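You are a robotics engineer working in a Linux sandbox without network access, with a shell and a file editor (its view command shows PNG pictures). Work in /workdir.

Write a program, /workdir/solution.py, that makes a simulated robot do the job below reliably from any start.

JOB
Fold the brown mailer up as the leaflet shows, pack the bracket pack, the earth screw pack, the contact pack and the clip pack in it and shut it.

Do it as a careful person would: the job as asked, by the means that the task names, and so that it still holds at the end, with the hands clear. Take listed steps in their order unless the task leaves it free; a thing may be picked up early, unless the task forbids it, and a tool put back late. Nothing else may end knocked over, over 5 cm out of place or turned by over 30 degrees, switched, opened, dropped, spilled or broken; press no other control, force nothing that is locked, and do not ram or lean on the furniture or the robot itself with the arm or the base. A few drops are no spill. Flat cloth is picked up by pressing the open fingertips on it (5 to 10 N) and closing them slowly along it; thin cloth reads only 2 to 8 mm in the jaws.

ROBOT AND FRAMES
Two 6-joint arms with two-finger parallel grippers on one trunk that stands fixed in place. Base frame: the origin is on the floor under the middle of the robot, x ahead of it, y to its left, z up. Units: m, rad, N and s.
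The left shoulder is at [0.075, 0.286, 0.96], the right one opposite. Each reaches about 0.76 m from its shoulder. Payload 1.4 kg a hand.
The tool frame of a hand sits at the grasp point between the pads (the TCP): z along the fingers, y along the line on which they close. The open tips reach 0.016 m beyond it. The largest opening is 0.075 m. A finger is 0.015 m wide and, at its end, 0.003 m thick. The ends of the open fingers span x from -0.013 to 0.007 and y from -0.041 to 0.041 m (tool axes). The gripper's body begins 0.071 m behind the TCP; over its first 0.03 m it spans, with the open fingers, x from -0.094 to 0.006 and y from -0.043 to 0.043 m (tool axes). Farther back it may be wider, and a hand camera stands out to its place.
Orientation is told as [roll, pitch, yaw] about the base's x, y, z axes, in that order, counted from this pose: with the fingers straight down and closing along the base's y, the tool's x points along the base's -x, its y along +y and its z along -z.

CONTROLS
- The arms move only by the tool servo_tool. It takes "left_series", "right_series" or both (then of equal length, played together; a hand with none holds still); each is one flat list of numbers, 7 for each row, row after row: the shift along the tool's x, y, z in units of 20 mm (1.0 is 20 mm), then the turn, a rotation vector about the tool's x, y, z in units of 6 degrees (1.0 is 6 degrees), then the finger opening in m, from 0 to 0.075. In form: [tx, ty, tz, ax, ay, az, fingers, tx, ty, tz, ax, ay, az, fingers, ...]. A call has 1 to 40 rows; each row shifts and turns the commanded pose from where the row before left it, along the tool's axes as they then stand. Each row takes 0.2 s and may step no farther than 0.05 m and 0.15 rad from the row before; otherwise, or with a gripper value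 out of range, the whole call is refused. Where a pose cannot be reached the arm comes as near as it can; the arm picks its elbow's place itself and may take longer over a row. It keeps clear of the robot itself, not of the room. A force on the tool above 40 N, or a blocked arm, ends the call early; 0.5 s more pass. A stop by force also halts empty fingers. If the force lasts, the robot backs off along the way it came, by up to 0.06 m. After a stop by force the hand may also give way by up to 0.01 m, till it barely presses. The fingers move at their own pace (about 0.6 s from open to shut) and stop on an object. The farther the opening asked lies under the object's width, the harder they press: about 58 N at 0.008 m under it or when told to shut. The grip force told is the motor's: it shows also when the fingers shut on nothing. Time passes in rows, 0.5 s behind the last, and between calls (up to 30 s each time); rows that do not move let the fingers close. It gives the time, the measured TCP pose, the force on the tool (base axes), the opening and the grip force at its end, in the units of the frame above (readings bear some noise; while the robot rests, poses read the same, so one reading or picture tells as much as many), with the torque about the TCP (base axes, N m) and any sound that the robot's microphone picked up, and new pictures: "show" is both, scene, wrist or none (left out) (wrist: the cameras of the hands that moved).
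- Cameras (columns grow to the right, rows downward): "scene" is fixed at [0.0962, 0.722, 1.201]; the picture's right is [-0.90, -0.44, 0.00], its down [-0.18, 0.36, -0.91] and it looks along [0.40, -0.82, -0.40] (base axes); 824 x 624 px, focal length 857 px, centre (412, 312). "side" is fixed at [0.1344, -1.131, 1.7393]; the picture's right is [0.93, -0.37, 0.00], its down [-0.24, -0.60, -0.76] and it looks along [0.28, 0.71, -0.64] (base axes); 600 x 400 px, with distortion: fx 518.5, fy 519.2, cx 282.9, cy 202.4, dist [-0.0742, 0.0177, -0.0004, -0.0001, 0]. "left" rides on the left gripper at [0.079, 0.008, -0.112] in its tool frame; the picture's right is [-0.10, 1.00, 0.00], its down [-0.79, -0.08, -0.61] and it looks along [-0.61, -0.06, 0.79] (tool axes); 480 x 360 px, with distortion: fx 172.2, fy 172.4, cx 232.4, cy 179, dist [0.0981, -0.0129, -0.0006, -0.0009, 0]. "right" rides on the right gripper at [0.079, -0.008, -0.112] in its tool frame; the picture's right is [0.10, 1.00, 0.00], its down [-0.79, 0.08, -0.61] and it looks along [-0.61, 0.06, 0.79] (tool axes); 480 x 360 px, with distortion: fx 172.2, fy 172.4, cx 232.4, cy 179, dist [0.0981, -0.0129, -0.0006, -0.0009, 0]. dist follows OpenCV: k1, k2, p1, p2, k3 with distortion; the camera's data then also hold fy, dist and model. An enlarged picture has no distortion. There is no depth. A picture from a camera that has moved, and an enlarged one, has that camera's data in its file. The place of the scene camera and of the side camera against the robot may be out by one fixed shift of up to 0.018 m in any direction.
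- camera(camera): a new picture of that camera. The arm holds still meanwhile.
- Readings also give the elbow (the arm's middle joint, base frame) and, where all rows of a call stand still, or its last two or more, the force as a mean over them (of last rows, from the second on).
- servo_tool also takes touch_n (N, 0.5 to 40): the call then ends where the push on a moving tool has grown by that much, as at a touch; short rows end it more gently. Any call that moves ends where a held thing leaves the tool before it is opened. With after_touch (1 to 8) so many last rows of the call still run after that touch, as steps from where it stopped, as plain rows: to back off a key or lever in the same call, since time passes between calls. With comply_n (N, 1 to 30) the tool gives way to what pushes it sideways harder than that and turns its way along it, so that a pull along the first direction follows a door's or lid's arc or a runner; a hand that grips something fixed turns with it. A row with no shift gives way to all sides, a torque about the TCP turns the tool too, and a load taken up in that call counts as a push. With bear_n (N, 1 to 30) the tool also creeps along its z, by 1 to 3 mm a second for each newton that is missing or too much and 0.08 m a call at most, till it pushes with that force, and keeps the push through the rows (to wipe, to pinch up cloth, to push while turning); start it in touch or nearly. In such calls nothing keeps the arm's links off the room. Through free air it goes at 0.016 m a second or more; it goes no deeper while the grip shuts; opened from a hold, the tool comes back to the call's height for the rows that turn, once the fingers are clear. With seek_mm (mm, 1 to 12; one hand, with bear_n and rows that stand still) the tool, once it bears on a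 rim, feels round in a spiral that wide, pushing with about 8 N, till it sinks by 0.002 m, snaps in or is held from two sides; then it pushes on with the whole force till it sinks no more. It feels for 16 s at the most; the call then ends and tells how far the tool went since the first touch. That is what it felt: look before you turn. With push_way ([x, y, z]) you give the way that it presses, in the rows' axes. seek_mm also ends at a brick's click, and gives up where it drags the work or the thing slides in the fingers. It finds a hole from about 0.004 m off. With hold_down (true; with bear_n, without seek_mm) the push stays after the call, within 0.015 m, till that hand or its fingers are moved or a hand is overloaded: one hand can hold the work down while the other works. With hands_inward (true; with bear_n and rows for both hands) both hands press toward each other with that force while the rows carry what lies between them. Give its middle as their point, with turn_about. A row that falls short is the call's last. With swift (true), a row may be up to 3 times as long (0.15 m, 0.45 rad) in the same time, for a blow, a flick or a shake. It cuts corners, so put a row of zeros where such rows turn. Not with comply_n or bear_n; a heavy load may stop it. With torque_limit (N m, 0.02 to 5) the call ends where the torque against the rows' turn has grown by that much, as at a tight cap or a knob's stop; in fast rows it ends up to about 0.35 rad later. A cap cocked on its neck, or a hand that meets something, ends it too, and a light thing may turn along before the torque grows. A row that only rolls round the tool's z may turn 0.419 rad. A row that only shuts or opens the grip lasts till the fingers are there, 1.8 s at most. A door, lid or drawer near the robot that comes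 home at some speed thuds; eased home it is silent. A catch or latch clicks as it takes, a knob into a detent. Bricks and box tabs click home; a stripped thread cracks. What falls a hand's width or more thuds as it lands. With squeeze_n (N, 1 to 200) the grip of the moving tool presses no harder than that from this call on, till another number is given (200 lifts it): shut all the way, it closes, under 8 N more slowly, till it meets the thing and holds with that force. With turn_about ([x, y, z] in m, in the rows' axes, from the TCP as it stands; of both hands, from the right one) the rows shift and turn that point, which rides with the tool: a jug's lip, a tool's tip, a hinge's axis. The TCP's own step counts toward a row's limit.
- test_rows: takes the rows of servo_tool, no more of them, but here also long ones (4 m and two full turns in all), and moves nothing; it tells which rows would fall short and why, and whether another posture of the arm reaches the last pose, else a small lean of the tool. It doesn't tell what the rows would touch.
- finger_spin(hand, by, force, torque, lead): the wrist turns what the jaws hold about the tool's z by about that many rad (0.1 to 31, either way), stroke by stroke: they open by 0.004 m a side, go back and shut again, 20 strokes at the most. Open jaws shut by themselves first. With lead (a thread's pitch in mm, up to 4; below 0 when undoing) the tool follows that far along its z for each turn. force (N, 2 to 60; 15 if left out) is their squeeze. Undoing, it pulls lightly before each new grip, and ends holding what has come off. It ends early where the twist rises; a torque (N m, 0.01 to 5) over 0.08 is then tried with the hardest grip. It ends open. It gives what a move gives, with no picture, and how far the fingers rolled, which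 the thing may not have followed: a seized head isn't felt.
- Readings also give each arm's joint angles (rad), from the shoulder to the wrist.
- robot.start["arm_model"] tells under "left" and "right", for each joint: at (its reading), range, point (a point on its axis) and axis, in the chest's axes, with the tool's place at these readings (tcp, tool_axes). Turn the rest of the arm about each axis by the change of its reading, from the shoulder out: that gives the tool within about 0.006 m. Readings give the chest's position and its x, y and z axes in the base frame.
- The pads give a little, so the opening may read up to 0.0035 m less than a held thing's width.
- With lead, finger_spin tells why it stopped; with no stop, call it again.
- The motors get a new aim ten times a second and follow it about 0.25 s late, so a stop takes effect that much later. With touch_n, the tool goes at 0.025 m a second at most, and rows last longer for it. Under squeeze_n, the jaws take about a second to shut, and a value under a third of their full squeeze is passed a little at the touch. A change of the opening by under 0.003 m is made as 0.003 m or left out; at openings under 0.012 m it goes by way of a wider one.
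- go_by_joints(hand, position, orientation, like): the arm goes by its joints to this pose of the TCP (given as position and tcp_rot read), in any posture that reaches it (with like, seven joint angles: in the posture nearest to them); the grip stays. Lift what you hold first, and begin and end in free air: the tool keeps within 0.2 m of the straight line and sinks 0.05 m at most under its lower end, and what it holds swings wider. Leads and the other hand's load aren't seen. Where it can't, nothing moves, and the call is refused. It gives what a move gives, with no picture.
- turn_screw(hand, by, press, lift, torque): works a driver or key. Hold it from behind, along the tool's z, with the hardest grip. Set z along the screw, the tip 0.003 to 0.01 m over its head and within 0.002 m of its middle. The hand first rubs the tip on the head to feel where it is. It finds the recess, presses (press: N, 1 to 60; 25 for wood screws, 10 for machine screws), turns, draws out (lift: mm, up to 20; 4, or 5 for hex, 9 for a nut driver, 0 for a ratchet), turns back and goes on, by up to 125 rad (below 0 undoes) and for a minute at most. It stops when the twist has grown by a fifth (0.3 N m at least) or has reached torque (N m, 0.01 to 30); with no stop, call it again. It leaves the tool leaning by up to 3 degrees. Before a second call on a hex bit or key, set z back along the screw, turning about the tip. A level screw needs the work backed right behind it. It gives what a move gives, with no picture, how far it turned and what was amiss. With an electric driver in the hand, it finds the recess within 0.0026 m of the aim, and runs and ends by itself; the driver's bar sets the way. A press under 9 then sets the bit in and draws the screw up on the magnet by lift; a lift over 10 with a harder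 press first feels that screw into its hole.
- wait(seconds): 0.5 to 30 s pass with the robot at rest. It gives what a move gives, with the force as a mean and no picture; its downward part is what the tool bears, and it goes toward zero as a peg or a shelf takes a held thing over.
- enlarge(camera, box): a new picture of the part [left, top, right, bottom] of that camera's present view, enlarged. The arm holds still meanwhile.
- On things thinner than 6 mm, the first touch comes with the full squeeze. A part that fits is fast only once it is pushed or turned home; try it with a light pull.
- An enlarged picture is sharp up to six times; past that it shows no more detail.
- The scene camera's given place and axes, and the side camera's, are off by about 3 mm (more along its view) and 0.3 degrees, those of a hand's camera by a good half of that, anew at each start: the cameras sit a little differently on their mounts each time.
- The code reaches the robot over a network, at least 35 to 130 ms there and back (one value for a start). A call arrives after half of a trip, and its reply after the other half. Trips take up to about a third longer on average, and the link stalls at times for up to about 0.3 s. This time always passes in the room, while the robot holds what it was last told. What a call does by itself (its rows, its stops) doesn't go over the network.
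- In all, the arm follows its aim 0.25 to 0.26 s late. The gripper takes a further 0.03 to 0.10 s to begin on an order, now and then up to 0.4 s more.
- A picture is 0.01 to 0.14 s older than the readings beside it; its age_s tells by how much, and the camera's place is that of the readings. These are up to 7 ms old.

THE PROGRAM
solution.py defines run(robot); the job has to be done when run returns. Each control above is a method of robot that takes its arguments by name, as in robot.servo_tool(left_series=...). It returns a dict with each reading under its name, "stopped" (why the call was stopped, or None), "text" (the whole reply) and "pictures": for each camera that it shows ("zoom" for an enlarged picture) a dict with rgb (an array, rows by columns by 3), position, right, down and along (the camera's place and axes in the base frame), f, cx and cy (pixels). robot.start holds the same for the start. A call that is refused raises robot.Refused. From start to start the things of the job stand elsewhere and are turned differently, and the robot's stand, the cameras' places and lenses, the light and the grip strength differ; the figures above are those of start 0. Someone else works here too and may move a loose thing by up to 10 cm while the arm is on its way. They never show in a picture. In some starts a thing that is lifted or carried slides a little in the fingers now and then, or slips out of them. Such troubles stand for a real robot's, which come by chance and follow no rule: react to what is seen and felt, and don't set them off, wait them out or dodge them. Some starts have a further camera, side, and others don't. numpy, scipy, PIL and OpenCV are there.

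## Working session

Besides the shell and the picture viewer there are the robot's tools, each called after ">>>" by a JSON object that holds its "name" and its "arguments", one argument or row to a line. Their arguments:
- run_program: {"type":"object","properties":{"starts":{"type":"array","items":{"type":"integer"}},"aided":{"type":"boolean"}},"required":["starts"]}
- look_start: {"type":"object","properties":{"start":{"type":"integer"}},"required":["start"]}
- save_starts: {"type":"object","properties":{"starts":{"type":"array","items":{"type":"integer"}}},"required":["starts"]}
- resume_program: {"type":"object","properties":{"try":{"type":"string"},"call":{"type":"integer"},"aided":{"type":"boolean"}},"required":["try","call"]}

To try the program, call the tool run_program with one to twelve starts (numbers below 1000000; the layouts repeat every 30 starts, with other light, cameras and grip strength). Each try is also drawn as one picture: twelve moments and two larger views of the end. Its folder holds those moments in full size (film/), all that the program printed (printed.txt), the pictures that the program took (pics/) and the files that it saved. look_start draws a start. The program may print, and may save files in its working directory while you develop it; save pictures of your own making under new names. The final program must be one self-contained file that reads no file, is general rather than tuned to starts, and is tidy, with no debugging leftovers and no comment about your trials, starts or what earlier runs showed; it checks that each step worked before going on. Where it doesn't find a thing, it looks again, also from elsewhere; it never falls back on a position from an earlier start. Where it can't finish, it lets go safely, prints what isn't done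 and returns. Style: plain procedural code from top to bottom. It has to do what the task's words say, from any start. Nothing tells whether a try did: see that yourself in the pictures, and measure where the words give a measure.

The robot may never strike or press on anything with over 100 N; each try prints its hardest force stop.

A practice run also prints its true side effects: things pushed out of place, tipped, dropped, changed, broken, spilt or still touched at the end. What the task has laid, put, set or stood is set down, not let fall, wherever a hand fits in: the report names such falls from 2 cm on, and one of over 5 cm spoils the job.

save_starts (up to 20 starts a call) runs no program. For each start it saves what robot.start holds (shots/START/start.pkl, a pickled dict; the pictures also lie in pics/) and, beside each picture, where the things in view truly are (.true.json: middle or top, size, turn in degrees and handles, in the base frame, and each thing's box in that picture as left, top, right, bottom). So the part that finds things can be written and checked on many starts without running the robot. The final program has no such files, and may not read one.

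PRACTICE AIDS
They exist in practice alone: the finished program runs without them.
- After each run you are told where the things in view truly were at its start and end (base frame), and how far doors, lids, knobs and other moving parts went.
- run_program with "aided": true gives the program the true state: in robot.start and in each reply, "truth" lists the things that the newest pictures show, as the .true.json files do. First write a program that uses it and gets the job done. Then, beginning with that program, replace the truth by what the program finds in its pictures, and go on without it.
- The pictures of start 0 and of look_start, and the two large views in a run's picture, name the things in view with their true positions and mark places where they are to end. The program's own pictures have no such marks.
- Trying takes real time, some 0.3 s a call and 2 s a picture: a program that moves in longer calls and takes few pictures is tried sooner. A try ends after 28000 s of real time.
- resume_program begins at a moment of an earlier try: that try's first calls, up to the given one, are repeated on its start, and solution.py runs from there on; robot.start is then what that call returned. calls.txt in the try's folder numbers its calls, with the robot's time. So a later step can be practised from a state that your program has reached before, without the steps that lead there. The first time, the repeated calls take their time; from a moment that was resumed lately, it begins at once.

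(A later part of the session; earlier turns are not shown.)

>>> {"name": "run_program", "arguments": {
  "starts": [15,22,28,31,35,36,37,38,40,42,43,44],
  "aided": true
}}

```text
start 15: the program ran to its end; ended at 1120 s after 624 calls; force stops 1, the hardest at 43 N; side effects: none; picture: runs/058_start15/film.png
truly, at the start (base frame, m): brown mailer middle [0.321, -0.01, 0.741], turned -97.0 degrees; bracket pack middle [0.215, 0.449, 0.752], turned -86.0 degrees; brown mailer inside top [0.325, -0.011, 0.743], turned -97.0 degrees; earth screw pack middle [0.39, 0.341, 0.749], turned 63.0 degrees; contact pack middle [0.346, -0.305, 0.75], turned -23.0 degrees; clip pack middle [0.22, -0.306, 0.749], turned 161.0 degrees; brown mailer left inner wall middle [0.347, 0.192, 0.741], turned to 0.0 degrees (shut 90.0, open 0.0); brown mailer left wall top middle [0.343, 0.158, 0.741], turned to 0.0 degrees (shut 90.0, open 0.0); brown mailer left outer wall middle [0.338, 0.123, 0.741], turned to 0.0 degrees (shut 90.0, open 0.0); brown mailer left front ear middle [0.246, 0.128, 0.741], turned to -0.0 degrees (shut 90.0, open 0.0); brown mailer left back ear middle [0.428, 0.104, 0.741], turned to 0.0 degrees (shut 90.0, open 0.0); brown mailer front wall middle [0.229, 0.001, 0.741], turned to 0.0 degrees (shut 90.0, open 0.0); brown mailer right front ear middle [0.214, -0.125, 0.741], turned to -0.0 degrees (shut 90.0, open 0.0); brown mailer right outer wall middle [0.304, -0.144, 0.741], turned to 0.0 degrees (shut 90.0, open 0.0); brown mailer right wall top middle [0.299, -0.179, 0.741], turned to 0.0 degrees (shut 90.0, open 0.0); brown mailer back wall middle [0.413, -0.022, 0.741], turned to -0.0 degrees (shut 90.0, open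 0.0)
truly, at the end (base frame, m): brown mailer middle [0.428, -0.046, 0.741], turned -92.0 degrees; bracket pack middle [0.46, -0.048, 0.755], turned 88.0 degrees; brown mailer inside top [0.432, -0.046, 0.743], turned -92.0 degrees; earth screw pack middle [0.407, 0.006, 0.752], turned -1.0 degrees; contact pack middle [0.404, -0.049, 0.753], turned -2.0 degrees; clip pack middle [0.326, -0.423, 0.749], turned 45.0 degrees; brown mailer right wall top middle [0.424, -0.146, 0.805], turned to 87.0 degrees (shut 90.0, open 0.0); brown mailer right front ear middle [0.389, -0.145, 0.772], turned to 89.5 degrees (shut 90.0, open 0.0); brown mailer right outer wall middle [0.424, -0.15, 0.773], turned to 89.6 degrees (shut 90.0, open 0.0); brown mailer right lid wing middle [0.424, -0.138, 0.779], turned to 89.7 degrees (shut 90.0, open 0.0); brown mailer right inner wall middle [0.424, -0.143, 0.774], turned to 92.4 degrees (shut 90.0, open 0.0); leaflet middle [0.61, -0.362, 0.883], turned -94.0 degrees; brown mailer right back ear middle [0.457, -0.148, 0.771], turned to 89.6 degrees (shut 90.0, open 0.0); brown mailer left wall top middle [0.431, 0.054, 0.805], turned to 81.7 degrees (shut 90.0, open 0.0); brown mailer left front ear middle [0.397, 0.055, 0.772], turned to 89.5 degrees (shut 90.0, open 0.0); brown mailer left outer wall middle [0.432, 0.057, 0.773], turned to 89.6 degrees (shut 90.0, open 0.0)
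truly, parts that move: brown mailer left inner wall turns from 90 (shut) to 0 (open) degrees: 0 at the start, -2.2 to 114.7 on the way, 97.5 at the end; brown mailer left wall top turns from 90 (shut) to 0 (open) degrees: 0 at the start, -3.5 to 97 on the way, 81.7 at the end; brown mailer left outer wall turns from 90 (shut) to 0 (open) degrees: 0 at the start, -29.6 to 90.4 on the way, 89.6 at the end; brown mailer left front ear turns from 90 (shut) to 0 (open) degrees: -0 at the start, -7.8 to 150.2 on the way, 89.5 at the end; brown mailer left back ear turns from 90 (shut) to 0 (open) degrees: 0 at the start, -36.9 to 150.9 on the way, 89.6 at the end; brown mailer front wall turns from 90 (shut) to 0 (open) degrees: 0 at the start, 0 to 138.6 on the way, 89.2 at the end; brown mailer right front ear turns from 90 (shut) to 0 (open) degrees: -0 at the start, -7.8 to 144.1 on the way, 89.5 at the end; brown mailer right outer wall turns from 90 (shut) to 0 (open) degrees: 0 at the start, 0 to 90.4 on the way, 89.6 at the end
The mailer is folded, packed and shut.

start 22: the program ran to its end; ended at 822 s after 459 calls; force stops 1, the hardest at 40 N; side effects: none; picture: runs/058_start22/film.png
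truly, at the start (base frame, m): brown mailer middle [0.44, -0.013, 0.741], turned -97.0 degrees; bracket pack middle [0.455, 0.426, 0.752], turned 129.0 degrees; brown mailer inside top [0.444, -0.013, 0.743], turned -97.0 degrees; earth screw pack middle [0.561, 0.302, 0.749], turned -9.0 degrees; contact pack middle [0.425, -0.361, 0.75], turned -119.0 degrees; clip pack middle [0.616, -0.34, 0.749], turned 7.0 degrees; brown mailer left front ear middle [0.366, 0.126, 0.741], turned to -0.0 degrees (shut 90.0, open 0.0); brown mailer right front ear middle [0.333, -0.127, 0.741], turned to -0.0 degrees (shut 90.0, open 0.0); brown mailer front wall middle [0.348, -0.001, 0.741], turned to 0.0 degrees (shut 90.0, open 0.0); brown mailer left outer wall middle [0.458, 0.121, 0.741], turned to 0.0 degrees (shut 90.0, open 0.0); brown mailer right outer wall middle [0.423, -0.146, 0.741], turned to 0.0 degrees (shut 90.0, open 0.0); brown mailer right wall top middle [0.418, -0.181, 0.741], turned to 0.0 degrees (shut 90.0, open 0.0); brown mailer left wall top middle [0.462, 0.156, 0.741], turned to 0.0 degrees (shut 90.0, open 0.0); brown mailer right inner wall middle [0.414, -0.215, 0.741], turned to 0.0 degrees (shut 90.0, open 0.0); brown mailer left inner wall middle [0.467, 0.19, 0.741], turned to 0.0 degrees (shut 90.0, open 0.0); brown mailer right back ear middle [0.515, -0.151, 0.741], turned to 0.0 degrees (shut 90.0, open 0.0)
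truly, at the end (base frame, m): brown mailer middle [0.416, 0.001, 0.741], turned -84.0 degrees; bracket pack middle [0.45, 0.003, 0.755], turned 95.0 degrees; brown mailer inside top [0.42, 0.001, 0.743], turned -84.0 degrees; earth screw pack middle [0.39, 0.048, 0.752], turned 6.0 degrees; contact pack middle [0.425, -0.361, 0.75], turned -119.0 degrees; clip pack middle [0.616, -0.34, 0.749], turned 7.0 degrees; brown mailer left lid wing middle [0.48, 0.123, 0.864], turned to -1.4 degrees (shut 90.0, open 0.0); brown mailer left wall top middle [0.406, 0.1, 0.805], turned to 81.0 degrees (shut 90.0, open 0.0); brown mailer right wall top middle [0.426, -0.099, 0.805], turned to 82.6 degrees (shut 90.0, open 0.0); brown mailer left front ear middle [0.372, 0.097, 0.772], turned to 89.5 degrees (shut 90.0, open 0.0); brown mailer left outer wall middle [0.406, 0.104, 0.773], turned to 89.6 degrees (shut 90.0, open 0.0); brown mailer right front ear middle [0.392, -0.103, 0.772], turned to 89.5 degrees (shut 90.0, open 0.0); brown mailer left inner wall middle [0.406, 0.096, 0.775], turned to 98.3 degrees (shut 90.0, open 0.0); brown mailer right lid wing middle [0.504, -0.106, 0.864], turned to -0.4 degrees (shut 90.0, open 0.0); brown mailer left back ear middle [0.44, 0.104, 0.772], turned to 89.5 degrees (shut 90.0, open 0.0); brown mailer right outer wall middle [0.427, -0.102, 0.773], turned to 89.6 degrees (shut 90.0, open 0.0)
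truly, parts that move: brown mailer left front ear turns from 90 (shut) to 0 (open) degrees: -0 at the start, -6.6 to 148.7 on the way, 89.5 at the end; brown mailer right front ear turns from 90 (shut) to 0 (open) degrees: -0 at the start, -6.6 to 151.6 on the way, 89.5 at the end; brown mailer front wall turns from 90 (shut) to 0 (open) degrees: 0 at the start, 0 to 138 on the way, 89.4 at the end; brown mailer left outer wall turns from 90 (shut) to 0 (open) degrees: 0 at the start, -29.5 to 90.4 on the way, 89.6 at the end; brown mailer right outer wall turns from 90 (shut) to 0 (open) degrees: 0 at the start, 0 to 90.5 on the way, 89.6 at the end; brown mailer right wall top turns from 90 (shut) to 0 (open) degrees: 0 at the start, -0.3 to 99.6 on the way, 82.6 at the end; brown mailer left wall top turns from 90 (shut) to 0 (open) degrees: 0 at the start, -3.3 to 98 on the way, 81 at the end; brown mailer right inner wall turns from 90 (shut) to 0 (open) degrees: 0 at the start, 0 to 113.9 on the way, 96.7 at the end
Stopped: the earth screw pack is not seen. Not done: packing, folding the wings, shutting the lid

start 28: the program ran to its end; ended at 1353 s after 693 calls; force stops 0; side effects: none; picture: runs/058_start28/film.png
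truly, at the start (base frame, m): brown mailer middle [0.442, -0.031, 0.741], turned 136.0 degrees; bracket pack middle [0.358, 0.249, 0.752], turned 76.0 degrees; brown mailer inside top [0.439, -0.034, 0.743], turned 136.0 degrees; earth screw pack middle [0.465, 0.184, 0.749], turned -60.0 degrees; contact pack middle [0.433, -0.356, 0.75], turned 122.0 degrees; clip pack middle [0.488, -0.544, 0.749], turned 151.0 degrees; brown mailer right wall top middle [0.319, 0.086, 0.741], turned to 0.0 degrees (shut 90.0, open 0.0); brown mailer right inner wall middle [0.294, 0.11, 0.741], turned to 0.0 degrees (shut 90.0, open 0.0); brown mailer right back ear middle [0.286, -0.009, 0.741], turned to 0.0 degrees (shut 90.0, open 0.0); brown mailer right outer wall middle [0.344, 0.062, 0.741], turned to 0.0 degrees (shut 90.0, open 0.0); brown mailer right lid wing middle [0.23, -0.086, 0.741], turned to 0.0 degrees (shut 90.0, open 0.0); brown mailer lid middle [0.315, -0.164, 0.741], turned to -0.0 degrees (shut 90.0, open 0.0); brown mailer right front ear middle [0.413, 0.123, 0.741], turned to -0.0 degrees (shut 90.0, open 0.0); brown mailer tuck flap middle [0.254, -0.228, 0.741], turned to -0.0 degrees (shut 90.0, open 0.0); brown mailer back wall middle [0.378, -0.098, 0.741], turned to -0.0 degrees (shut 90.0, open 0.0); brown mailer left lid wing middle [0.398, -0.245, 0.741], turned to 0.0 degrees (shut 90.0, open 0.0)
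truly, at the end (base frame, m): brown mailer middle [0.435, -0.034, 0.741], turned -96.0 degrees; bracket pack middle [0.469, -0.036, 0.755], turned -96.0 degrees; brown mailer inside top [0.439, -0.034, 0.743], turned -96.0 degrees; earth screw pack middle [0.414, 0.02, 0.752], turned -6.0 degrees; contact pack middle [0.413, -0.033, 0.753], turned 174.0 degrees; clip pack middle [0.408, -0.082, 0.752], turned 173.0 degrees; brown mailer right wall top middle [0.423, -0.134, 0.804], turned to 92.8 degrees (shut 90.0, open 0.0); brown mailer right front ear middle [0.389, -0.13, 0.772], turned to 89.5 degrees (shut 90.0, open 0.0); brown mailer right outer wall middle [0.423, -0.137, 0.773], turned to 89.6 degrees (shut 90.0, open 0.0); brown mailer right inner wall middle [0.424, -0.13, 0.773], turned to 86.6 degrees (shut 90.0, open 0.0); brown mailer right lid wing middle [0.425, -0.124, 0.779], turned to 93.0 degrees (shut 90.0, open 0.0); brown mailer right back ear middle [0.457, -0.137, 0.771], turned to 89.6 degrees (shut 90.0, open 0.0); brown mailer left wall top middle [0.446, 0.066, 0.805], turned to 87.9 degrees (shut 90.0, open 0.0); brown mailer left front ear middle [0.412, 0.069, 0.772], turned to 89.5 degrees (shut 90.0, open 0.0); brown mailer left outer wall middle [0.446, 0.069, 0.773], turned to 89.6 degrees (shut 90.0, open 0.0); brown mailer left inner wall middle [0.445, 0.062, 0.774], turned to 91.4 degrees (shut 90.0, open 0.0)
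truly, parts that move: brown mailer right wall top turns from 90 (shut) to 0 (open) degrees: 0 at the start, -0.3 to 98.6 on the way, 92.8 at the end; brown mailer right inner wall turns from 90 (shut) to 0 (open) degrees: 0 at the start, 0 to 115 on the way, 86.6 at the end; brown mailer right back ear turns from 90 (shut) to 0 (open) degrees: 0 at the start, -19.7 to 151.8 on the way, 89.6 at the end; brown mailer right outer wall turns from 90 (shut) to 0 (open) degrees: 0 at the start, 0 to 90.4 on the way, 89.6 at the end; brown mailer right lid wing turns from 90 (shut) to 0 (open) degrees: 0 at the start, -2.7 to 166.4 on the way, 93 at the end; brown mailer lid turns from 90 (shut) to 0 (open) degrees: -0 at the start, -35.9 to 91.2 on the way, 91.2 at the end; brown mailer right front ear turns from 90 (shut) to 0 (open) degrees: -0 at the start, -4.4 to 149.6 on the way, 89.5 at the end; brown mailer tuck flap turns from 90 (shut) to 0 (open) degrees: -0 at the start, -1.4 to 115.2 on the way, 88.4 at the end
The mailer is folded, packed and shut.

start 31: the program ran to its end; ended at 1297 s after 717 calls; force stops 0; side effects: none; picture: runs/058_start31/film.png
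truly, at the start (base frame, m): brown mailer middle [0.43, -0.133, 0.741], turned -86.0 degrees; bracket pack middle [0.555, 0.217, 0.752], turned 19.0 degrees; brown mailer inside top [0.434, -0.133, 0.743], turned -86.0 degrees; earth screw pack middle [0.413, 0.189, 0.749], turned -63.0 degrees; contact pack middle [0.507, -0.487, 0.75], turned -32.0 degrees; clip pack middle [0.376, -0.421, 0.749], turned -112.0 degrees; brown mailer right front ear middle [0.347, -0.266, 0.741], turned to -0.0 degrees (shut 90.0, open 0.0); brown mailer left front ear middle [0.331, -0.012, 0.741], turned to -0.0 degrees (shut 90.0, open 0.0); brown mailer right outer wall middle [0.439, -0.268, 0.741], turned to 0.0 degrees (shut 90.0, open 0.0); brown mailer front wall middle [0.338, -0.139, 0.741], turned to 0.0 degrees (shut 90.0, open 0.0); brown mailer right wall top middle [0.441, -0.302, 0.741], turned to 0.0 degrees (shut 90.0, open 0.0); brown mailer right inner wall middle [0.443, -0.337, 0.741], turned to 0.0 degrees (shut 90.0, open 0.0); brown mailer left wall top middle [0.42, 0.037, 0.741], turned to 0.0 degrees (shut 90.0, open 0.0); brown mailer left outer wall middle [0.422, 0.002, 0.741], turned to 0.0 degrees (shut 90.0, open 0.0); brown mailer left inner wall middle [0.418, 0.071, 0.741], turned to 0.0 degrees (shut 90.0, open 0.0); brown mailer right back ear middle [0.53, -0.254, 0.741], turned to 0.0 degrees (shut 90.0, open 0.0)
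truly, at the end (base frame, m): brown mailer middle [0.416, -0.033, 0.741], turned -92.0 degrees; bracket pack middle [0.449, -0.035, 0.755], turned -92.0 degrees; brown mailer inside top [0.42, -0.033, 0.743], turned -92.0 degrees; earth screw pack middle [0.397, 0.019, 0.752], turned -1.0 degrees; contact pack middle [0.392, -0.034, 0.753], turned -1.0 degrees; clip pack middle [0.391, -0.081, 0.752], turned 179.0 degrees; brown mailer right wall top middle [0.413, -0.133, 0.805], turned to 84.4 degrees (shut 90.0, open 0.0); brown mailer right front ear middle [0.379, -0.132, 0.772], turned to 89.5 degrees (shut 90.0, open 0.0); brown mailer right outer wall middle [0.413, -0.136, 0.773], turned to 89.6 degrees (shut 90.0, open 0.0); brown mailer right inner wall middle [0.413, -0.129, 0.774], turned to 94.9 degrees (shut 90.0, open 0.0); brown mailer right lid wing middle [0.414, -0.123, 0.779], turned to 93.5 degrees (shut 90.0, open 0.0); brown mailer right back ear middle [0.447, -0.134, 0.771], turned to 89.6 degrees (shut 90.0, open 0.0); brown mailer left wall top middle [0.419, 0.067, 0.805], turned to 81.1 degrees (shut 90.0, open 0.0); brown mailer left front ear middle [0.384, 0.068, 0.772], turned to 89.5 degrees (shut 90.0, open 0.0); brown mailer left outer wall middle [0.419, 0.071, 0.773], turned to 89.6 degrees (shut 90.0, open 0.0); brown mailer left inner wall middle [0.418, 0.064, 0.775], turned to 98.2 degrees (shut 90.0, open 0.0)
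truly, parts that move: brown mailer right front ear turns from 90 (shut) to 0 (open) degrees: -0 at the start, -5.6 to 146.1 on the way, 89.5 at the end; brown mailer left front ear turns from 90 (shut) to 0 (open) degrees: -0 at the start, -5.6 to 153.2 on the way, 89.5 at the end; brown mailer right outer wall turns from 90 (shut) to 0 (open) degrees: 0 at the start, 0 to 90.5 on the way, 89.6 at the end; brown mailer front wall turns from 90 (shut) to 0 (open) degrees: 0 at the start, 0 to 137.5 on the way, 89.4 at the end; brown mailer right wall top turns from 90 (shut) to 0 (open) degrees: 0 at the start, -0.4 to 99.1 on the way, 84.4 at the end; brown mailer right inner wall turns from 90 (shut) to 0 (open) degrees: 0 at the start, 0 to 112.4 on the way, 94.9 at the end; brown mailer left wall top turns from 90 (shut) to 0 (open) degrees: 0 at the start, -3.4 to 98.2 on the way, 81.1 at the end; brown mailer left outer wall turns from 90 (shut) to 0 (open) degrees: 0 at the start, -30.5 to 90.4 on the way, 89.6 at the end
The mailer is folded, packed and shut.

start 35: the program ran to its end; ended at 1246 s after 689 calls; force stops 0; side effects: none; picture: runs/058_start35/film.png
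truly, at the start (base frame, m): brown mailer middle [0.41, -0.035, 0.741], turned -71.0 degrees; bracket pack middle [0.331, 0.386, 0.752], turned 161.0 degrees; brown mailer inside top [0.414, -0.033, 0.743], turned -71.0 degrees; earth screw pack middle [0.481, 0.291, 0.749], turned 29.0 degrees; contact pack middle [0.398, -0.304, 0.75], turned -165.0 degrees; clip pack middle [0.512, -0.401, 0.749], turned -177.0 degrees; brown mailer left wall top middle [0.354, 0.126, 0.741], turned to 0.0 degrees (shut 90.0, open 0.0); brown mailer left outer wall middle [0.366, 0.093, 0.741], turned to 0.0 degrees (shut 90.0, open 0.0); brown mailer right front ear middle [0.365, -0.185, 0.741], turned to -0.0 degrees (shut 90.0, open 0.0); brown mailer left inner wall middle [0.343, 0.158, 0.741], turned to 0.0 degrees (shut 90.0, open 0.0); brown mailer front wall middle [0.322, -0.065, 0.741], turned to 0.0 degrees (shut 90.0, open 0.0); brown mailer left front ear middle [0.282, 0.056, 0.741], turned to -0.0 degrees (shut 90.0, open 0.0); brown mailer left back ear middle [0.455, 0.116, 0.741], turned to 0.0 degrees (shut 90.0, open 0.0); brown mailer right outer wall middle [0.454, -0.162, 0.741], turned to 0.0 degrees (shut 90.0, open 0.0); brown mailer right wall top middle [0.465, -0.195, 0.741], turned to 0.0 degrees (shut 90.0, open 0.0); brown mailer right inner wall middle [0.476, -0.228, 0.741], turned to 0.0 degrees (shut 90.0, open 0.0)
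truly, at the end (base frame, m): brown mailer middle [0.473, -0.024, 0.741], turned -91.0 degrees; bracket pack middle [0.498, -0.019, 0.755], turned 91.0 degrees; brown mailer inside top [0.477, -0.024, 0.743], turned -91.0 degrees; earth screw pack middle [0.443, 0.028, 0.752], turned 0.0 degrees; contact pack middle [0.446, -0.027, 0.753], turned -180.0 degrees; clip pack middle [0.45, -0.075, 0.752], turned 179.0 degrees; brown mailer right wall top middle [0.471, -0.124, 0.805], turned to 83.0 degrees (shut 90.0, open 0.0); brown mailer right front ear middle [0.437, -0.124, 0.772], turned to 89.5 degrees (shut 90.0, open 0.0); brown mailer right lid wing middle [0.468, -0.114, 0.788], turned to 94.4 degrees (shut 90.0, open 0.0); brown mailer right outer wall middle [0.47, -0.128, 0.773], turned to 89.6 degrees (shut 90.0, open 0.0); brown mailer right inner wall middle [0.471, -0.12, 0.774], turned to 96.3 degrees (shut 90.0, open 0.0); brown mailer left wall top middle [0.474, 0.076, 0.805], turned to 81.2 degrees (shut 90.0, open 0.0); brown mailer right back ear middle [0.504, -0.125, 0.771], turned to 89.6 degrees (shut 90.0, open 0.0); brown mailer left front ear middle [0.44, 0.077, 0.772], turned to 89.6 degrees (shut 90.0, open 0.0); brown mailer left outer wall middle [0.475, 0.079, 0.773], turned to 89.6 degrees (shut 90.0, open 0.0); brown mailer left lid wing middle [0.472, 0.063, 0.789], turned to 102.8 degrees (shut 90.0, open 0.0)
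truly, parts that move: brown mailer left wall top turns from 90 (shut) to 0 (open) degrees: 0 at the start, -3.6 to 96.5 on the way, 81.2 at the end; brown mailer left outer wall turns from 90 (shut) to 0 (open) degrees: 0 at the start, -28.4 to 90.4 on the way, 89.6 at the end; brown mailer right front ear turns from 90 (shut) to 0 (open) degrees: -0 at the start, -5.7 to 155.6 on the way, 89.5 at the end; brown mailer left inner wall turns from 90 (shut) to 0 (open) degrees: 0 at the start, -2.3 to 112.6 on the way, 98.1 at the end; brown mailer front wall turns from 90 (shut) to 0 (open) degrees: 0 at the start, 0 to 137.7 on the way, 90 at the end; brown mailer left front ear turns from 90 (shut) to 0 (open) degrees: -0 at the start, -5.7 to 146.8 on the way, 89.6 at the end; brown mailer left back ear turns from 90 (shut) to 0 (open) degrees: 0 at the start, -36.7 to 148.9 on the way, 89.6 at the end; brown mailer right outer wall turns from 90 (shut) to 0 (open) degrees: 0 at the start, 0 to 90.5 on the way, 89.6 at the end
The mailer is folded, packed and shut.

start 36: the program ran to its end; ended at 1149 s after 611 calls; force stops 1, the hardest at 47 N; side effects: none; picture: runs/058_start36/film.png
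truly, at the start (base frame, m): brown mailer middle [0.377, -0.044, 0.741], turned -79.0 degrees; bracket pack middle [0.428, 0.373, 0.752], turned 152.0 degrees; brown mailer inside top [0.381, -0.043, 0.743], turned -79.0 degrees; earth screw pack middle [0.471, 0.213, 0.749], turned 98.0 degrees; contact pack middle [0.315, -0.369, 0.75], turned 47.0 degrees; clip pack middle [0.292, -0.293, 0.749], turned 5.0 degrees; brown mailer left wall top middle [0.345, 0.123, 0.741], turned to 0.0 degrees (shut 90.0, open 0.0); brown mailer left outer wall middle [0.352, 0.088, 0.741], turned to 0.0 degrees (shut 90.0, open 0.0); brown mailer left inner wall middle [0.339, 0.156, 0.741], turned to 0.0 degrees (shut 90.0, open 0.0); brown mailer left front ear middle [0.263, 0.064, 0.741], turned to -0.0 degrees (shut 90.0, open 0.0); brown mailer left back ear middle [0.443, 0.098, 0.741], turned to 0.0 degrees (shut 90.0, open 0.0); brown mailer right front ear middle [0.311, -0.187, 0.741], turned to -0.0 degrees (shut 90.0, open 0.0); brown mailer front wall middle [0.286, -0.062, 0.741], turned to 0.0 degrees (shut 90.0, open 0.0); brown mailer right outer wall middle [0.403, -0.177, 0.741], turned to 0.0 degrees (shut 90.0, open 0.0); brown mailer right wall top middle [0.409, -0.211, 0.741], turned to 0.0 degrees (shut 90.0, open 0.0); brown mailer right inner wall middle [0.416, -0.245, 0.741], turned to 0.0 degrees (shut 90.0, open 0.0)
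truly, at the end (base frame, m): brown mailer middle [0.467, -0.031, 0.741], turned -87.0 degrees; bracket pack middle [0.501, -0.027, 0.755], turned 95.0 degrees; brown mailer inside top [0.471, -0.031, 0.743], turned -87.0 degrees; earth screw pack middle [0.44, 0.019, 0.752], turned -175.0 degrees; contact pack middle [0.45, -0.034, 0.753], turned 4.0 degrees; clip pack middle [0.444, -0.084, 0.752], turned 3.0 degrees; brown mailer right wall top middle [0.473, -0.131, 0.805], turned to 80.7 degrees (shut 90.0, open 0.0); brown mailer right front ear middle [0.438, -0.133, 0.772], turned to 89.5 degrees (shut 90.0, open 0.0); brown mailer right lid wing middle [0.51, -0.119, 0.865], turned to 94.5 degrees (shut 90.0, open 0.0); brown mailer right outer wall middle [0.473, -0.135, 0.773], turned to 89.6 degrees (shut 90.0, open 0.0); brown mailer right inner wall middle [0.472, -0.128, 0.775], turned to 98.5 degrees (shut 90.0, open 0.0); brown mailer right back ear middle [0.507, -0.129, 0.772], turned to 89.5 degrees (shut 90.0, open 0.0); brown mailer left wall top middle [0.461, 0.069, 0.805], turned to 81.2 degrees (shut 90.0, open 0.0); brown mailer left front ear middle [0.426, 0.067, 0.772], turned to 89.5 degrees (shut 90.0, open 0.0); brown mailer left lid wing middle [0.501, 0.057, 0.865], turned to 103.1 degrees (shut 90.0, open 0.0); leaflet middle [0.664, -0.46, 0.883], turned -90.0 degrees
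truly, parts that move: brown mailer left wall top turns from 90 (shut) to 0 (open) degrees: 0 at the start, -2.5 to 98.8 on the way, 81.2 at the end; brown mailer left outer wall turns from 90 (shut) to 0 (open) degrees: 0 at the start, -28.1 to 90.4 on the way, 89.6 at the end; brown mailer left inner wall turns from 90 (shut) to 0 (open) degrees: 0 at the start, -1.1 to 101.2 on the way, 98.3 at the end; brown mailer left front ear turns from 90 (shut) to 0 (open) degrees: -0 at the start, -4.2 to 144.5 on the way, 89.5 at the end; brown mailer left back ear turns from 90 (shut) to 0 (open) degrees: 0 at the start, -39.1 to 151.8 on the way, 89.5 at the end; brown mailer right front ear turns from 90 (shut) to 0 (open) degrees: -0 at the start, -4.2 to 157.1 on the way, 89.5 at the end; brown mailer front wall turns from 90 (shut) to 0 (open) degrees: 0 at the start, 0 to 136.7 on the way, 89 at the end; brown mailer right outer wall turns from 90 (shut) to 0 (open) degrees: 0 at the start, 0 to 90.4 on the way, 89.6 at the end
Stopped: the left lid wing does not stay in. Not done: folding the wings, shutting the lid

start 37: the program ran to its end; ended at 1067 s after 594 calls; force stops 0; side effects: none; picture: runs/058_start37/film.png
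truly, at the start (base frame, m): brown mailer middle [0.422, -0.083, 0.741], turned -104.0 degrees; bracket pack middle [0.308, 0.215, 0.752], turned 130.0 degrees; brown mailer inside top [0.426, -0.084, 0.743], turned -104.0 degrees; earth screw pack middle [0.379, 0.345, 0.749], turned 148.0 degrees; contact pack middle [0.449, -0.394, 0.75], turned 122.0 degrees; clip pack middle [0.551, -0.362, 0.749], turned 29.0 degrees; brown mailer left front ear middle [0.365, 0.063, 0.741], turned to -0.0 degrees (shut 90.0, open 0.0); brown mailer front wall middle [0.332, -0.06, 0.741], turned to 0.0 degrees (shut 90.0, open 0.0); brown mailer left outer wall middle [0.456, 0.048, 0.741], turned to 0.0 degrees (shut 90.0, open 0.0); brown mailer left wall top middle [0.464, 0.082, 0.741], turned to 0.0 degrees (shut 90.0, open 0.0); brown mailer left inner wall middle [0.473, 0.115, 0.741], turned to 0.0 degrees (shut 90.0, open 0.0); brown mailer right front ear middle [0.302, -0.183, 0.741], turned to -0.0 degrees (shut 90.0, open 0.0); brown mailer left back ear middle [0.543, 0.018, 0.741], turned to 0.0 degrees (shut 90.0, open 0.0); brown mailer right inner wall middle [0.371, -0.281, 0.741], turned to 0.0 degrees (shut 90.0, open 0.0); brown mailer back wall middle [0.512, -0.106, 0.741], turned to -0.0 degrees (shut 90.0, open 0.0); brown mailer right outer wall middle [0.389, -0.214, 0.741], turned to 0.0 degrees (shut 90.0, open 0.0)
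truly, at the end (base frame, m): brown mailer middle [0.43, -0.038, 0.741], turned -91.0 degrees; bracket pack middle [0.462, -0.038, 0.755], turned 85.0 degrees; brown mailer inside top [0.434, -0.038, 0.743], turned -91.0 degrees; earth screw pack middle [0.416, 0.015, 0.752], turned -1.0 degrees; contact pack middle [0.405, -0.04, 0.753], turned 179.0 degrees; clip pack middle [0.551, -0.362, 0.749], turned 29.0 degrees; brown mailer right wall top middle [0.428, -0.138, 0.805], turned to 84.8 degrees (shut 90.0, open 0.0); brown mailer right front ear middle [0.393, -0.137, 0.772], turned to 89.5 degrees (shut 90.0, open 0.0); brown mailer right outer wall middle [0.428, -0.141, 0.773], turned to 89.6 degrees (shut 90.0, open 0.0); brown mailer right inner wall middle [0.428, -0.134, 0.774], turned to 94.5 degrees (shut 90.0, open 0.0); brown mailer right lid wing middle [0.428, -0.129, 0.779], turned to 92.9 degrees (shut 90.0, open 0.0); brown mailer right back ear middle [0.461, -0.139, 0.771], turned to 89.6 degrees (shut 90.0, open 0.0); brown mailer left wall top middle [0.432, 0.062, 0.805], turned to 80.3 degrees (shut 90.0, open 0.0); brown mailer left front ear middle [0.398, 0.063, 0.772], turned to 89.5 degrees (shut 90.0, open 0.0); brown mailer left outer wall middle [0.432, 0.066, 0.773], turned to 89.6 degrees (shut 90.0, open 0.0); brown mailer left inner wall middle [0.432, 0.059, 0.775], turned to 99.0 degrees (shut 90.0, open 0.0)
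truly, parts that move: brown mailer left front ear turns from 90 (shut) to 0 (open) degrees: -0 at the start, -2.9 to 149.8 on the way, 89.5 at the end; brown mailer front wall turns from 90 (shut) to 0 (open) degrees: 0 at the start, 0 to 135.9 on the way, 89.2 at the end; brown mailer left outer wall turns from 90 (shut) to 0 (open) degrees: 0 at the start, -31.1 to 90.4 on the way, 89.6 at the end; brown mailer left wall top turns from 90 (shut) to 0 (open) degrees: 0 at the start, -3 to 98.3 on the way, 80.3 at the end; brown mailer left inner wall turns from 90 (shut) to 0 (open) degrees: 0 at the start, -1.7 to 116.1 on the way, 99 at the end; brown mailer right front ear turns from 90 (shut) to 0 (open) degrees: -0 at the start, -2.9 to 150.9 on the way, 89.5 at the end; brown mailer left back ear turns from 90 (shut) to 0 (open) degrees: 0 at the start, -39.8 to 151.4 on the way, 89.6 at the end; brown mailer right inner wall turns from 90 (shut) to 0 (open) degrees: 0 at the start, 0 to 113.7 on the way, 94.5 at the end
The mailer is folded, packed and shut.

start 38: the program ran to its end; ended at 1135 s after 621 calls; force stops 0; side effects: none; picture: runs/058_start38/film.png
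truly, at the start (base frame, m): brown mailer middle [0.391, -0.166, 0.741], turned -91.0 degrees; bracket pack middle [0.32, 0.204, 0.752], turned -96.0 degrees; brown mailer inside top [0.395, -0.166, 0.743], turned -91.0 degrees; earth screw pack middle [0.484, 0.085, 0.749], turned 92.0 degrees; contact pack middle [0.503, -0.395, 0.75], turned 109.0 degrees; clip pack middle [0.443, -0.52, 0.749], turned 19.0 degrees; brown mailer left front ear middle [0.301, -0.038, 0.741], turned to -0.0 degrees (shut 90.0, open 0.0); brown mailer left inner wall middle [0.393, 0.038, 0.741], turned to 0.0 degrees (shut 90.0, open 0.0); brown mailer left wall top middle [0.393, 0.004, 0.741], turned to 0.0 degrees (shut 90.0, open 0.0); brown mailer left outer wall middle [0.392, -0.031, 0.741], turned to 0.0 degrees (shut 90.0, open 0.0); brown mailer front wall middle [0.298, -0.165, 0.741], turned to 0.0 degrees (shut 90.0, open 0.0); brown mailer left back ear middle [0.484, -0.04, 0.741], turned to 0.0 degrees (shut 90.0, open 0.0); brown mailer right inner wall middle [0.388, -0.37, 0.741], turned to 0.0 degrees (shut 90.0, open 0.0); brown mailer right front ear middle [0.298, -0.292, 0.741], turned to -0.0 degrees (shut 90.0, open 0.0); brown mailer right wall top middle [0.389, -0.336, 0.741], turned to 0.0 degrees (shut 90.0, open 0.0); brown mailer right outer wall middle [0.389, -0.301, 0.741], turned to 0.0 degrees (shut 90.0, open 0.0)
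truly, at the end (base frame, m): brown mailer middle [0.427, -0.034, 0.741], turned -91.0 degrees; bracket pack middle [0.462, -0.03, 0.755], turned -91.0 degrees; earth screw pack middle [0.414, 0.015, 0.752], turned 178.0 degrees; contact pack middle [0.407, -0.037, 0.753], turned -180.0 degrees; clip pack middle [0.405, -0.086, 0.752], turned -1.0 degrees; brown mailer right wall top middle [0.426, -0.134, 0.805], turned to 84.0 degrees (shut 90.0, open 0.0); brown mailer right front ear middle [0.391, -0.134, 0.772], turned to 89.5 degrees (shut 90.0, open 0.0); brown mailer right outer wall middle [0.426, -0.137, 0.773], turned to 89.6 degrees (shut 90.0, open 0.0); brown mailer right inner wall middle [0.426, -0.13, 0.774], turned to 95.3 degrees (shut 90.0, open 0.0); brown mailer right lid wing middle [0.426, -0.126, 0.779], turned to 91.1 degrees (shut 90.0, open 0.0); brown mailer right back ear middle [0.459, -0.135, 0.771], turned to 89.6 degrees (shut 90.0, open 0.0); brown mailer left wall top middle [0.429, 0.066, 0.805], turned to 80.5 degrees (shut 90.0, open 0.0); brown mailer left front ear middle [0.394, 0.067, 0.772], turned to 89.5 degrees (shut 90.0, open 0.0); brown mailer left outer wall middle [0.429, 0.07, 0.773], turned to 89.6 degrees (shut 90.0, open 0.0); brown mailer left inner wall middle [0.429, 0.062, 0.775], turned to 98.8 degrees (shut 90.0, open 0.0); brown mailer left lid wing middle [0.429, 0.057, 0.779], turned to 91.4 degrees (shut 90.0, open 0.0)
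truly, parts that move: brown mailer left front ear turns from 90 (shut) to 0 (open) degrees: -0 at the start, -2.7 to 144.6 on the way, 89.5 at the end; brown mailer left inner wall turns from 90 (shut) to 0 (open) degrees: 0 at the start, -0.5 to 113.4 on the way, 98.8 at the end; brown mailer left wall top turns from 90 (shut) to 0 (open) degrees: 0 at the start, -2 to 98.2 on the way, 80.5 at the end; brown mailer left outer wall turns from 90 (shut) to 0 (open) degrees: 0 at the start, -30.3 to 90.4 on the way, 89.6 at the end; brown mailer front wall turns from 90 (shut) to 0 (open) degrees: 0 at the start, 0 to 135.9 on the way, 89.2 at the end; brown mailer left back ear turns from 90 (shut) to 0 (open) degrees: 0 at the start, -38.5 to 152.5 on the way, 89.6 at the end; brown mailer right inner wall turns from 90 (shut) to 0 (open) degrees: 0 at the start, 0 to 114.6 on the way, 95.3 at the end; brown mailer right front ear turns from 90 (shut) to 0 (open) degrees: -0 at the start, -2.7 to 156.1 on the way, 89.5 at the end
The mailer is folded, packed and shut.

start 40: the program ran to its end; ended at 1129 s after 598 calls; force stops 0; side effects: none; picture: runs/058_start40/film.png
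truly, at the start (base frame, m): brown mailer middle [0.443, -0.065, 0.741], turned -78.0 degrees; bracket pack middle [0.442, 0.387, 0.752], turned -42.0 degrees; brown mailer inside top [0.447, -0.065, 0.743], turned -78.0 degrees; earth screw pack middle [0.484, 0.269, 0.749], turned 12.0 degrees; contact pack middle [0.462, -0.489, 0.75], turned 148.0 degrees; clip pack middle [0.547, -0.394, 0.749], turned 85.0 degrees; brown mailer right front ear middle [0.379, -0.209, 0.741], turned to -0.0 degrees (shut 90.0, open 0.0); brown mailer front wall middle [0.352, -0.084, 0.741], turned to 0.0 degrees (shut 90.0, open 0.0); brown mailer right outer wall middle [0.47, -0.198, 0.741], turned to 0.0 degrees (shut 90.0, open 0.0); brown mailer right wall top middle [0.477, -0.232, 0.741], turned to 0.0 degrees (shut 90.0, open 0.0); brown mailer right inner wall middle [0.484, -0.266, 0.741], turned to 0.0 degrees (shut 90.0, open 0.0); brown mailer left front ear middle [0.328, 0.041, 0.741], turned to -0.0 degrees (shut 90.0, open 0.0); brown mailer right back ear middle [0.558, -0.172, 0.741], turned to 0.0 degrees (shut 90.0, open 0.0); brown mailer left outer wall middle [0.416, 0.067, 0.741], turned to 0.0 degrees (shut 90.0, open 0.0); brown mailer back wall middle [0.534, -0.047, 0.741], turned to -0.0 degrees (shut 90.0, open 0.0); brown mailer left wall top middle [0.409, 0.101, 0.741], turned to 0.0 degrees (shut 90.0, open 0.0)
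truly, at the end (base frame, m): brown mailer middle [0.43, -0.038, 0.741], turned -94.0 degrees; bracket pack middle [0.461, -0.039, 0.755], turned -93.0 degrees; brown mailer inside top [0.434, -0.039, 0.743], turned -94.0 degrees; earth screw pack middle [0.41, 0.015, 0.752], turned -3.0 degrees; contact pack middle [0.406, -0.04, 0.753], turned 177.0 degrees; clip pack middle [0.407, -0.087, 0.752], turned 177.0 degrees; brown mailer right wall top middle [0.423, -0.138, 0.805], turned to 85.3 degrees (shut 90.0, open 0.0); brown mailer right front ear middle [0.388, -0.136, 0.772], turned to 89.5 degrees (shut 90.0, open 0.0); brown mailer right outer wall middle [0.422, -0.142, 0.773], turned to 89.6 degrees (shut 90.0, open 0.0); brown mailer right inner wall middle [0.423, -0.135, 0.774], turned to 94.0 degrees (shut 90.0, open 0.0); brown mailer right lid wing middle [0.424, -0.129, 0.779], turned to 93.6 degrees (shut 90.0, open 0.0); brown mailer right back ear middle [0.456, -0.141, 0.771], turned to 89.6 degrees (shut 90.0, open 0.0); brown mailer left wall top middle [0.436, 0.062, 0.805], turned to 81.5 degrees (shut 90.0, open 0.0); brown mailer left front ear middle [0.402, 0.064, 0.772], turned to 89.5 degrees (shut 90.0, open 0.0); brown mailer left outer wall middle [0.437, 0.065, 0.773], turned to 89.6 degrees (shut 90.0, open 0.0); brown mailer left inner wall middle [0.436, 0.058, 0.775], turned to 97.8 degrees (shut 90.0, open 0.0)
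truly, parts that move: brown mailer right front ear turns from 90 (shut) to 0 (open) degrees: -0 at the start, -7.4 to 149.4 on the way, 89.5 at the end; brown mailer front wall turns from 90 (shut) to 0 (open) degrees: 0 at the start, 0 to 138.4 on the way, 89.2 at the end; brown mailer right outer wall turns from 90 (shut) to 0 (open) degrees: 0 at the start, 0 to 90.4 on the way, 89.6 at the end; brown mailer right wall top turns from 90 (shut) to 0 (open) degrees: 0 at the start, -0.5 to 98.8 on the way, 85.3 at the end; brown mailer right inner wall turns from 90 (shut) to 0 (open) degrees: 0 at the start, 0 to 111.6 on the way, 94 at the end; brown mailer left front ear turns from 90 (shut) to 0 (open) degrees: -0 at the start, -7.4 to 147.6 on the way, 89.5 at the end; brown mailer right back ear turns from 90 (shut) to 0 (open) degrees: 0 at the start, -18.1 to 151.2 on the way, 89.6 at the end; brown mailer left outer wall turns from 90 (shut) to 0 (open) degrees: 0 at the start, -28.8 to 90.5 on the way, 89.6 at the end
The mailer is folded, packed and shut.

start 42: the program ran to its end; ended at 1177 s after 632 calls; force stops 0; side effects: none; picture: runs/058_start42/film.png
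truly, at the start (base frame, m): brown mailer middle [0.462, -0.042, 0.741], turned -111.0 degrees; bracket pack middle [0.473, 0.256, 0.752], turned 149.0 degrees; brown mailer inside top [0.466, -0.044, 0.743], turned -111.0 degrees; earth screw pack middle [0.337, 0.121, 0.749], turned 23.0 degrees; contact pack middle [0.392, -0.378, 0.75], turned -168.0 degrees; clip pack middle [0.475, -0.442, 0.749], turned 169.0 degrees; brown mailer right wall top middle [0.4, -0.201, 0.741], turned to 0.0 degrees (shut 90.0, open 0.0); brown mailer right inner wall middle [0.388, -0.233, 0.741], turned to 0.0 degrees (shut 90.0, open 0.0); brown mailer right outer wall middle [0.413, -0.168, 0.741], turned to 0.0 degrees (shut 90.0, open 0.0); brown mailer right front ear middle [0.33, -0.128, 0.741], turned to -0.0 degrees (shut 90.0, open 0.0); brown mailer left front ear middle [0.423, 0.11, 0.741], turned to -0.0 degrees (shut 90.0, open 0.0); brown mailer front wall middle [0.376, -0.009, 0.741], turned to 0.0 degrees (shut 90.0, open 0.0); brown mailer right back ear middle [0.501, -0.194, 0.741], turned to 0.0 degrees (shut 90.0, open 0.0); brown mailer left outer wall middle [0.511, 0.084, 0.741], turned to 0.0 degrees (shut 90.0, open 0.0); brown mailer left wall top middle [0.524, 0.116, 0.741], turned to 0.0 degrees (shut 90.0, open 0.0); brown mailer right lid wing middle [0.593, -0.217, 0.741], turned to 0.0 degrees (shut 90.0, open 0.0)
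truly, at the end (base frame, m): brown mailer middle [0.433, -0.023, 0.741], turned -93.0 degrees; bracket pack middle [0.468, -0.025, 0.755], turned 89.0 degrees; brown mailer inside top [0.437, -0.023, 0.743], turned -93.0 degrees; earth screw pack middle [0.409, 0.029, 0.752], turned -2.0 degrees; contact pack middle [0.41, -0.026, 0.753], turned -180.0 degrees; clip pack middle [0.407, -0.075, 0.752], turned 178.0 degrees; brown mailer right wall top middle [0.427, -0.123, 0.805], turned to 89.8 degrees (shut 90.0, open 0.0); brown mailer right front ear middle [0.393, -0.121, 0.772], turned to 89.5 degrees (shut 90.0, open 0.0); brown mailer right outer wall middle [0.427, -0.127, 0.773], turned to 89.6 degrees (shut 90.0, open 0.0); brown mailer right lid wing middle [0.428, -0.115, 0.779], turned to 89.1 degrees (shut 90.0, open 0.0); brown mailer right inner wall middle [0.428, -0.119, 0.774], turned to 89.6 degrees (shut 90.0, open 0.0); brown mailer right back ear middle [0.461, -0.125, 0.771], turned to 89.6 degrees (shut 90.0, open 0.0); brown mailer left wall top middle [0.438, 0.077, 0.804], turned to 91.4 degrees (shut 90.0, open 0.0); brown mailer left front ear middle [0.403, 0.079, 0.772], turned to 89.5 degrees (shut 90.0, open 0.0); brown mailer left outer wall middle [0.438, 0.08, 0.773], turned to 89.6 degrees (shut 90.0, open 0.0); brown mailer left inner wall middle [0.438, 0.073, 0.773], turned to 87.9 degrees (shut 90.0, open 0.0)
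truly, parts that move: brown mailer right wall top turns from 90 (shut) to 0 (open) degrees: 0 at the start, -0.5 to 98.9 on the way, 89.8 at the end; brown mailer right inner wall turns from 90 (shut) to 0 (open) degrees: 0 at the start, 0 to 109.7 on the way, 89.6 at the end; brown mailer right outer wall turns from 90 (shut) to 0 (open) degrees: 0 at the start, 0 to 90.4 on the way, 89.6 at the end; brown mailer right front ear turns from 90 (shut) to 0 (open) degrees: -0 at the start, -6.9 to 140.2 on the way, 89.5 at the end; brown mailer left front ear turns from 90 (shut) to 0 (open) degrees: -0 at the start, -6.9 to 147.6 on the way, 89.5 at the end; brown mailer front wall turns from 90 (shut) to 0 (open) degrees: 0 at the start, 0 to 138.1 on the way, 89.2 at the end; brown mailer right back ear turns from 90 (shut) to 0 (open) degrees: 0 at the start, -21.8 to 153 on the way, 89.6 at the end; brown mailer left outer wall turns from 90 (shut) to 0 (open) degrees: 0 at the start, -27.8 to 90.5 on the way, 89.6 at the end
The mailer is folded, packed and shut.

start 43: the program ran to its end; ended at 1236 s after 650 calls; force stops 0; side effects: none; picture: runs/058_start43/film.png
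truly, at the start (base frame, m): brown mailer middle [0.428, 0.031, 0.741], turned 170.0 degrees; bracket pack middle [0.273, 0.365, 0.752], turned -37.0 degrees; brown mailer inside top [0.428, 0.027, 0.743], turned 170.0 degrees; earth screw pack middle [0.489, 0.254, 0.749], turned 31.0 degrees; contact pack middle [0.43, -0.35, 0.75], turned -104.0 degrees; clip pack middle [0.409, -0.465, 0.749], turned 108.0 degrees; brown mailer right front ear middle [0.318, 0.143, 0.741], turned to -0.0 degrees (shut 90.0, open 0.0); brown mailer right outer wall middle [0.295, 0.053, 0.741], turned to 0.0 degrees (shut 90.0, open 0.0); brown mailer right wall top middle [0.261, 0.059, 0.741], turned to 0.0 degrees (shut 90.0, open 0.0); brown mailer right inner wall middle [0.227, 0.065, 0.741], turned to 0.0 degrees (shut 90.0, open 0.0); brown mailer right lid wing middle [0.283, -0.133, 0.741], turned to 0.0 degrees (shut 90.0, open 0.0); brown mailer lid middle [0.397, -0.151, 0.741], turned to -0.0 degrees (shut 90.0, open 0.0); brown mailer front wall middle [0.444, 0.122, 0.741], turned to 0.0 degrees (shut 90.0, open 0.0); brown mailer right back ear middle [0.287, -0.038, 0.741], turned to 0.0 degrees (shut 90.0, open 0.0); brown mailer tuck flap middle [0.382, -0.238, 0.741], turned to -0.0 degrees (shut 90.0, open 0.0); brown mailer back wall middle [0.413, -0.061, 0.741], turned to -0.0 degrees (shut 90.0, open 0.0)
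truly, at the end (base frame, m): brown mailer middle [0.436, -0.029, 0.741], turned -95.0 degrees; bracket pack middle [0.473, -0.036, 0.755], turned -94.0 degrees; brown mailer inside top [0.44, -0.03, 0.743], turned -95.0 degrees; earth screw pack middle [0.411, 0.026, 0.752], turned -3.0 degrees; contact pack middle [0.415, -0.03, 0.753], turned 177.0 degrees; clip pack middle [0.41, -0.077, 0.752], turned 177.0 degrees; brown mailer right wall top middle [0.428, -0.129, 0.805], turned to 82.8 degrees (shut 90.0, open 0.0); brown mailer right front ear middle [0.394, -0.126, 0.772], turned to 89.5 degrees (shut 90.0, open 0.0); brown mailer right outer wall middle [0.428, -0.132, 0.773], turned to 89.6 degrees (shut 90.0, open 0.0); brown mailer right inner wall middle [0.428, -0.125, 0.774], turned to 96.5 degrees (shut 90.0, open 0.0); brown mailer right lid wing middle [0.429, -0.119, 0.779], turned to 93.5 degrees (shut 90.0, open 0.0); leaflet middle [0.628, -0.384, 0.883], turned -95.0 degrees; brown mailer right back ear middle [0.461, -0.132, 0.771], turned to 89.6 degrees (shut 90.0, open 0.0); brown mailer left wall top middle [0.444, 0.071, 0.805], turned to 81.9 degrees (shut 90.0, open 0.0); brown mailer left front ear middle [0.41, 0.073, 0.772], turned to 89.5 degrees (shut 90.0, open 0.0); brown mailer left outer wall middle [0.444, 0.074, 0.773], turned to 89.6 degrees (shut 90.0, open 0.0)
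truly, parts that move: brown mailer right front ear turns from 90 (shut) to 0 (open) degrees: -0 at the start, -7.2 to 148.6 on the way, 89.5 at the end; brown mailer right outer wall turns from 90 (shut) to 0 (open) degrees: 0 at the start, 0 to 90.5 on the way, 89.6 at the end; brown mailer right wall top turns from 90 (shut) to 0 (open) degrees: 0 at the start, -0.5 to 99.6 on the way, 82.8 at the end; brown mailer right inner wall turns from 90 (shut) to 0 (open) degrees: 0 at the start, 0 to 114 on the way, 96.5 at the end; brown mailer right lid wing turns from 90 (shut) to 0 (open) degrees: 0 at the start, -1.4 to 167.6 on the way, 93.5 at the end; brown mailer lid turns from 90 (shut) to 0 (open) degrees: -0 at the start, -35 to 91.1 on the way, 91.1 at the end; brown mailer front wall turns from 90 (shut) to 0 (open) degrees: 0 at the start, 0 to 138.3 on the way, 89.2 at the end; brown mailer right back ear turns from 90 (shut) to 0 (open) degrees: 0 at the start, -18.6 to 149.8 on the way, 89.6 at the end
The mailer is folded, packed and shut.

start 44: the program ran to its end; ended at 1082 s after 606 calls; force stops 0; side effects: none; picture: runs/058_start44/film.png
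truly, at the start (base frame, m): brown mailer middle [0.392, -0.064, 0.741], turned -77.0 degrees; bracket pack middle [0.277, 0.222, 0.752], turned 166.0 degrees; brown mailer inside top [0.396, -0.063, 0.743], turned -77.0 degrees; earth screw pack middle [0.511, 0.264, 0.749], turned -82.0 degrees; contact pack middle [0.262, -0.398, 0.75], turned 81.0 degrees; clip pack middle [0.494, -0.38, 0.749], turned -51.0 degrees; brown mailer left wall top middle [0.353, 0.101, 0.741], turned to 0.0 degrees (shut 90.0, open 0.0); brown mailer left inner wall middle [0.345, 0.135, 0.741], turned to 0.0 degrees (shut 90.0, open 0.0); brown mailer left outer wall middle [0.361, 0.067, 0.741], turned to 0.0 degrees (shut 90.0, open 0.0); brown mailer right front ear middle [0.332, -0.209, 0.741], turned to -0.0 degrees (shut 90.0, open 0.0); brown mailer left front ear middle [0.274, 0.039, 0.741], turned to -0.0 degrees (shut 90.0, open 0.0); brown mailer right wall top middle [0.431, -0.229, 0.741], turned to 0.0 degrees (shut 90.0, open 0.0); brown mailer right inner wall middle [0.439, -0.263, 0.741], turned to 0.0 degrees (shut 90.0, open 0.0); brown mailer right outer wall middle [0.423, -0.196, 0.741], turned to 0.0 degrees (shut 90.0, open 0.0); brown mailer left back ear middle [0.452, 0.081, 0.741], turned to 0.0 degrees (shut 90.0, open 0.0); brown mailer front wall middle [0.302, -0.085, 0.741], turned to 0.0 degrees (shut 90.0, open 0.0)
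truly, at the end (base frame, m): brown mailer middle [0.433, -0.042, 0.741], turned -95.0 degrees; bracket pack middle [0.466, -0.044, 0.755], turned 85.0 degrees; brown mailer inside top [0.437, -0.043, 0.743], turned -95.0 degrees; earth screw pack middle [0.413, 0.012, 0.752], turned -4.0 degrees; contact pack middle [0.411, -0.042, 0.753], turned 177.0 degrees; clip pack middle [0.41, -0.092, 0.752], turned -4.0 degrees; brown mailer right wall top middle [0.424, -0.142, 0.805], turned to 85.7 degrees (shut 90.0, open 0.0); brown mailer right front ear middle [0.39, -0.139, 0.772], turned to 89.5 degrees (shut 90.0, open 0.0); brown mailer right outer wall middle [0.424, -0.145, 0.773], turned to 89.6 degrees (shut 90.0, open 0.0); brown mailer right inner wall middle [0.424, -0.138, 0.774], turned to 93.6 degrees (shut 90.0, open 0.0); brown mailer right lid wing middle [0.425, -0.133, 0.779], turned to 92.3 degrees (shut 90.0, open 0.0); brown mailer right back ear middle [0.457, -0.145, 0.771], turned to 89.6 degrees (shut 90.0, open 0.0); brown mailer left wall top middle [0.442, 0.058, 0.805], turned to 80.2 degrees (shut 90.0, open 0.0); leaflet middle [0.656, -0.421, 0.883], turned -91.0 degrees; brown mailer left front ear middle [0.407, 0.061, 0.772], turned to 89.5 degrees (shut 90.0, open 0.0); brown mailer lid middle [0.433, -0.042, 0.802], turned to 91.0 degrees (shut 90.0, open 0.0)
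truly, parts that move: brown mailer left wall top turns from 90 (shut) to 0 (open) degrees: 0 at the start, -2.9 to 95.9 on the way, 80.2 at the end; brown mailer left inner wall turns from 90 (shut) to 0 (open) degrees: 0 at the start, -1.5 to 114.3 on the way, 99 at the end; brown mailer left outer wall turns from 90 (shut) to 0 (open) degrees: 0 at the start, -30.5 to 90.4 on the way, 89.6 at the end; brown mailer right front ear turns from 90 (shut) to 0 (open) degrees: -0 at the start, -4.9 to 149.2 on the way, 89.5 at the end; brown mailer left front ear turns from 90 (shut) to 0 (open) degrees: -0 at the start, -4.9 to 147.3 on the way, 89.5 at the end; brown mailer right wall top turns from 90 (shut) to 0 (open) degrees: 0 at the start, -0.4 to 98.8 on the way, 85.7 at the end; brown mailer right inner wall turns from 90 (shut) to 0 (open) degrees: 0 at the start, 0 to 104.7 on the way, 93.6 at the end; brown mailer right outer wall turns from 90 (shut) to 0 (open) degrees: 0 at the start, 0 to 90.4 on the way, 89.6 at the end
The mailer is folded, packed and shut.
```

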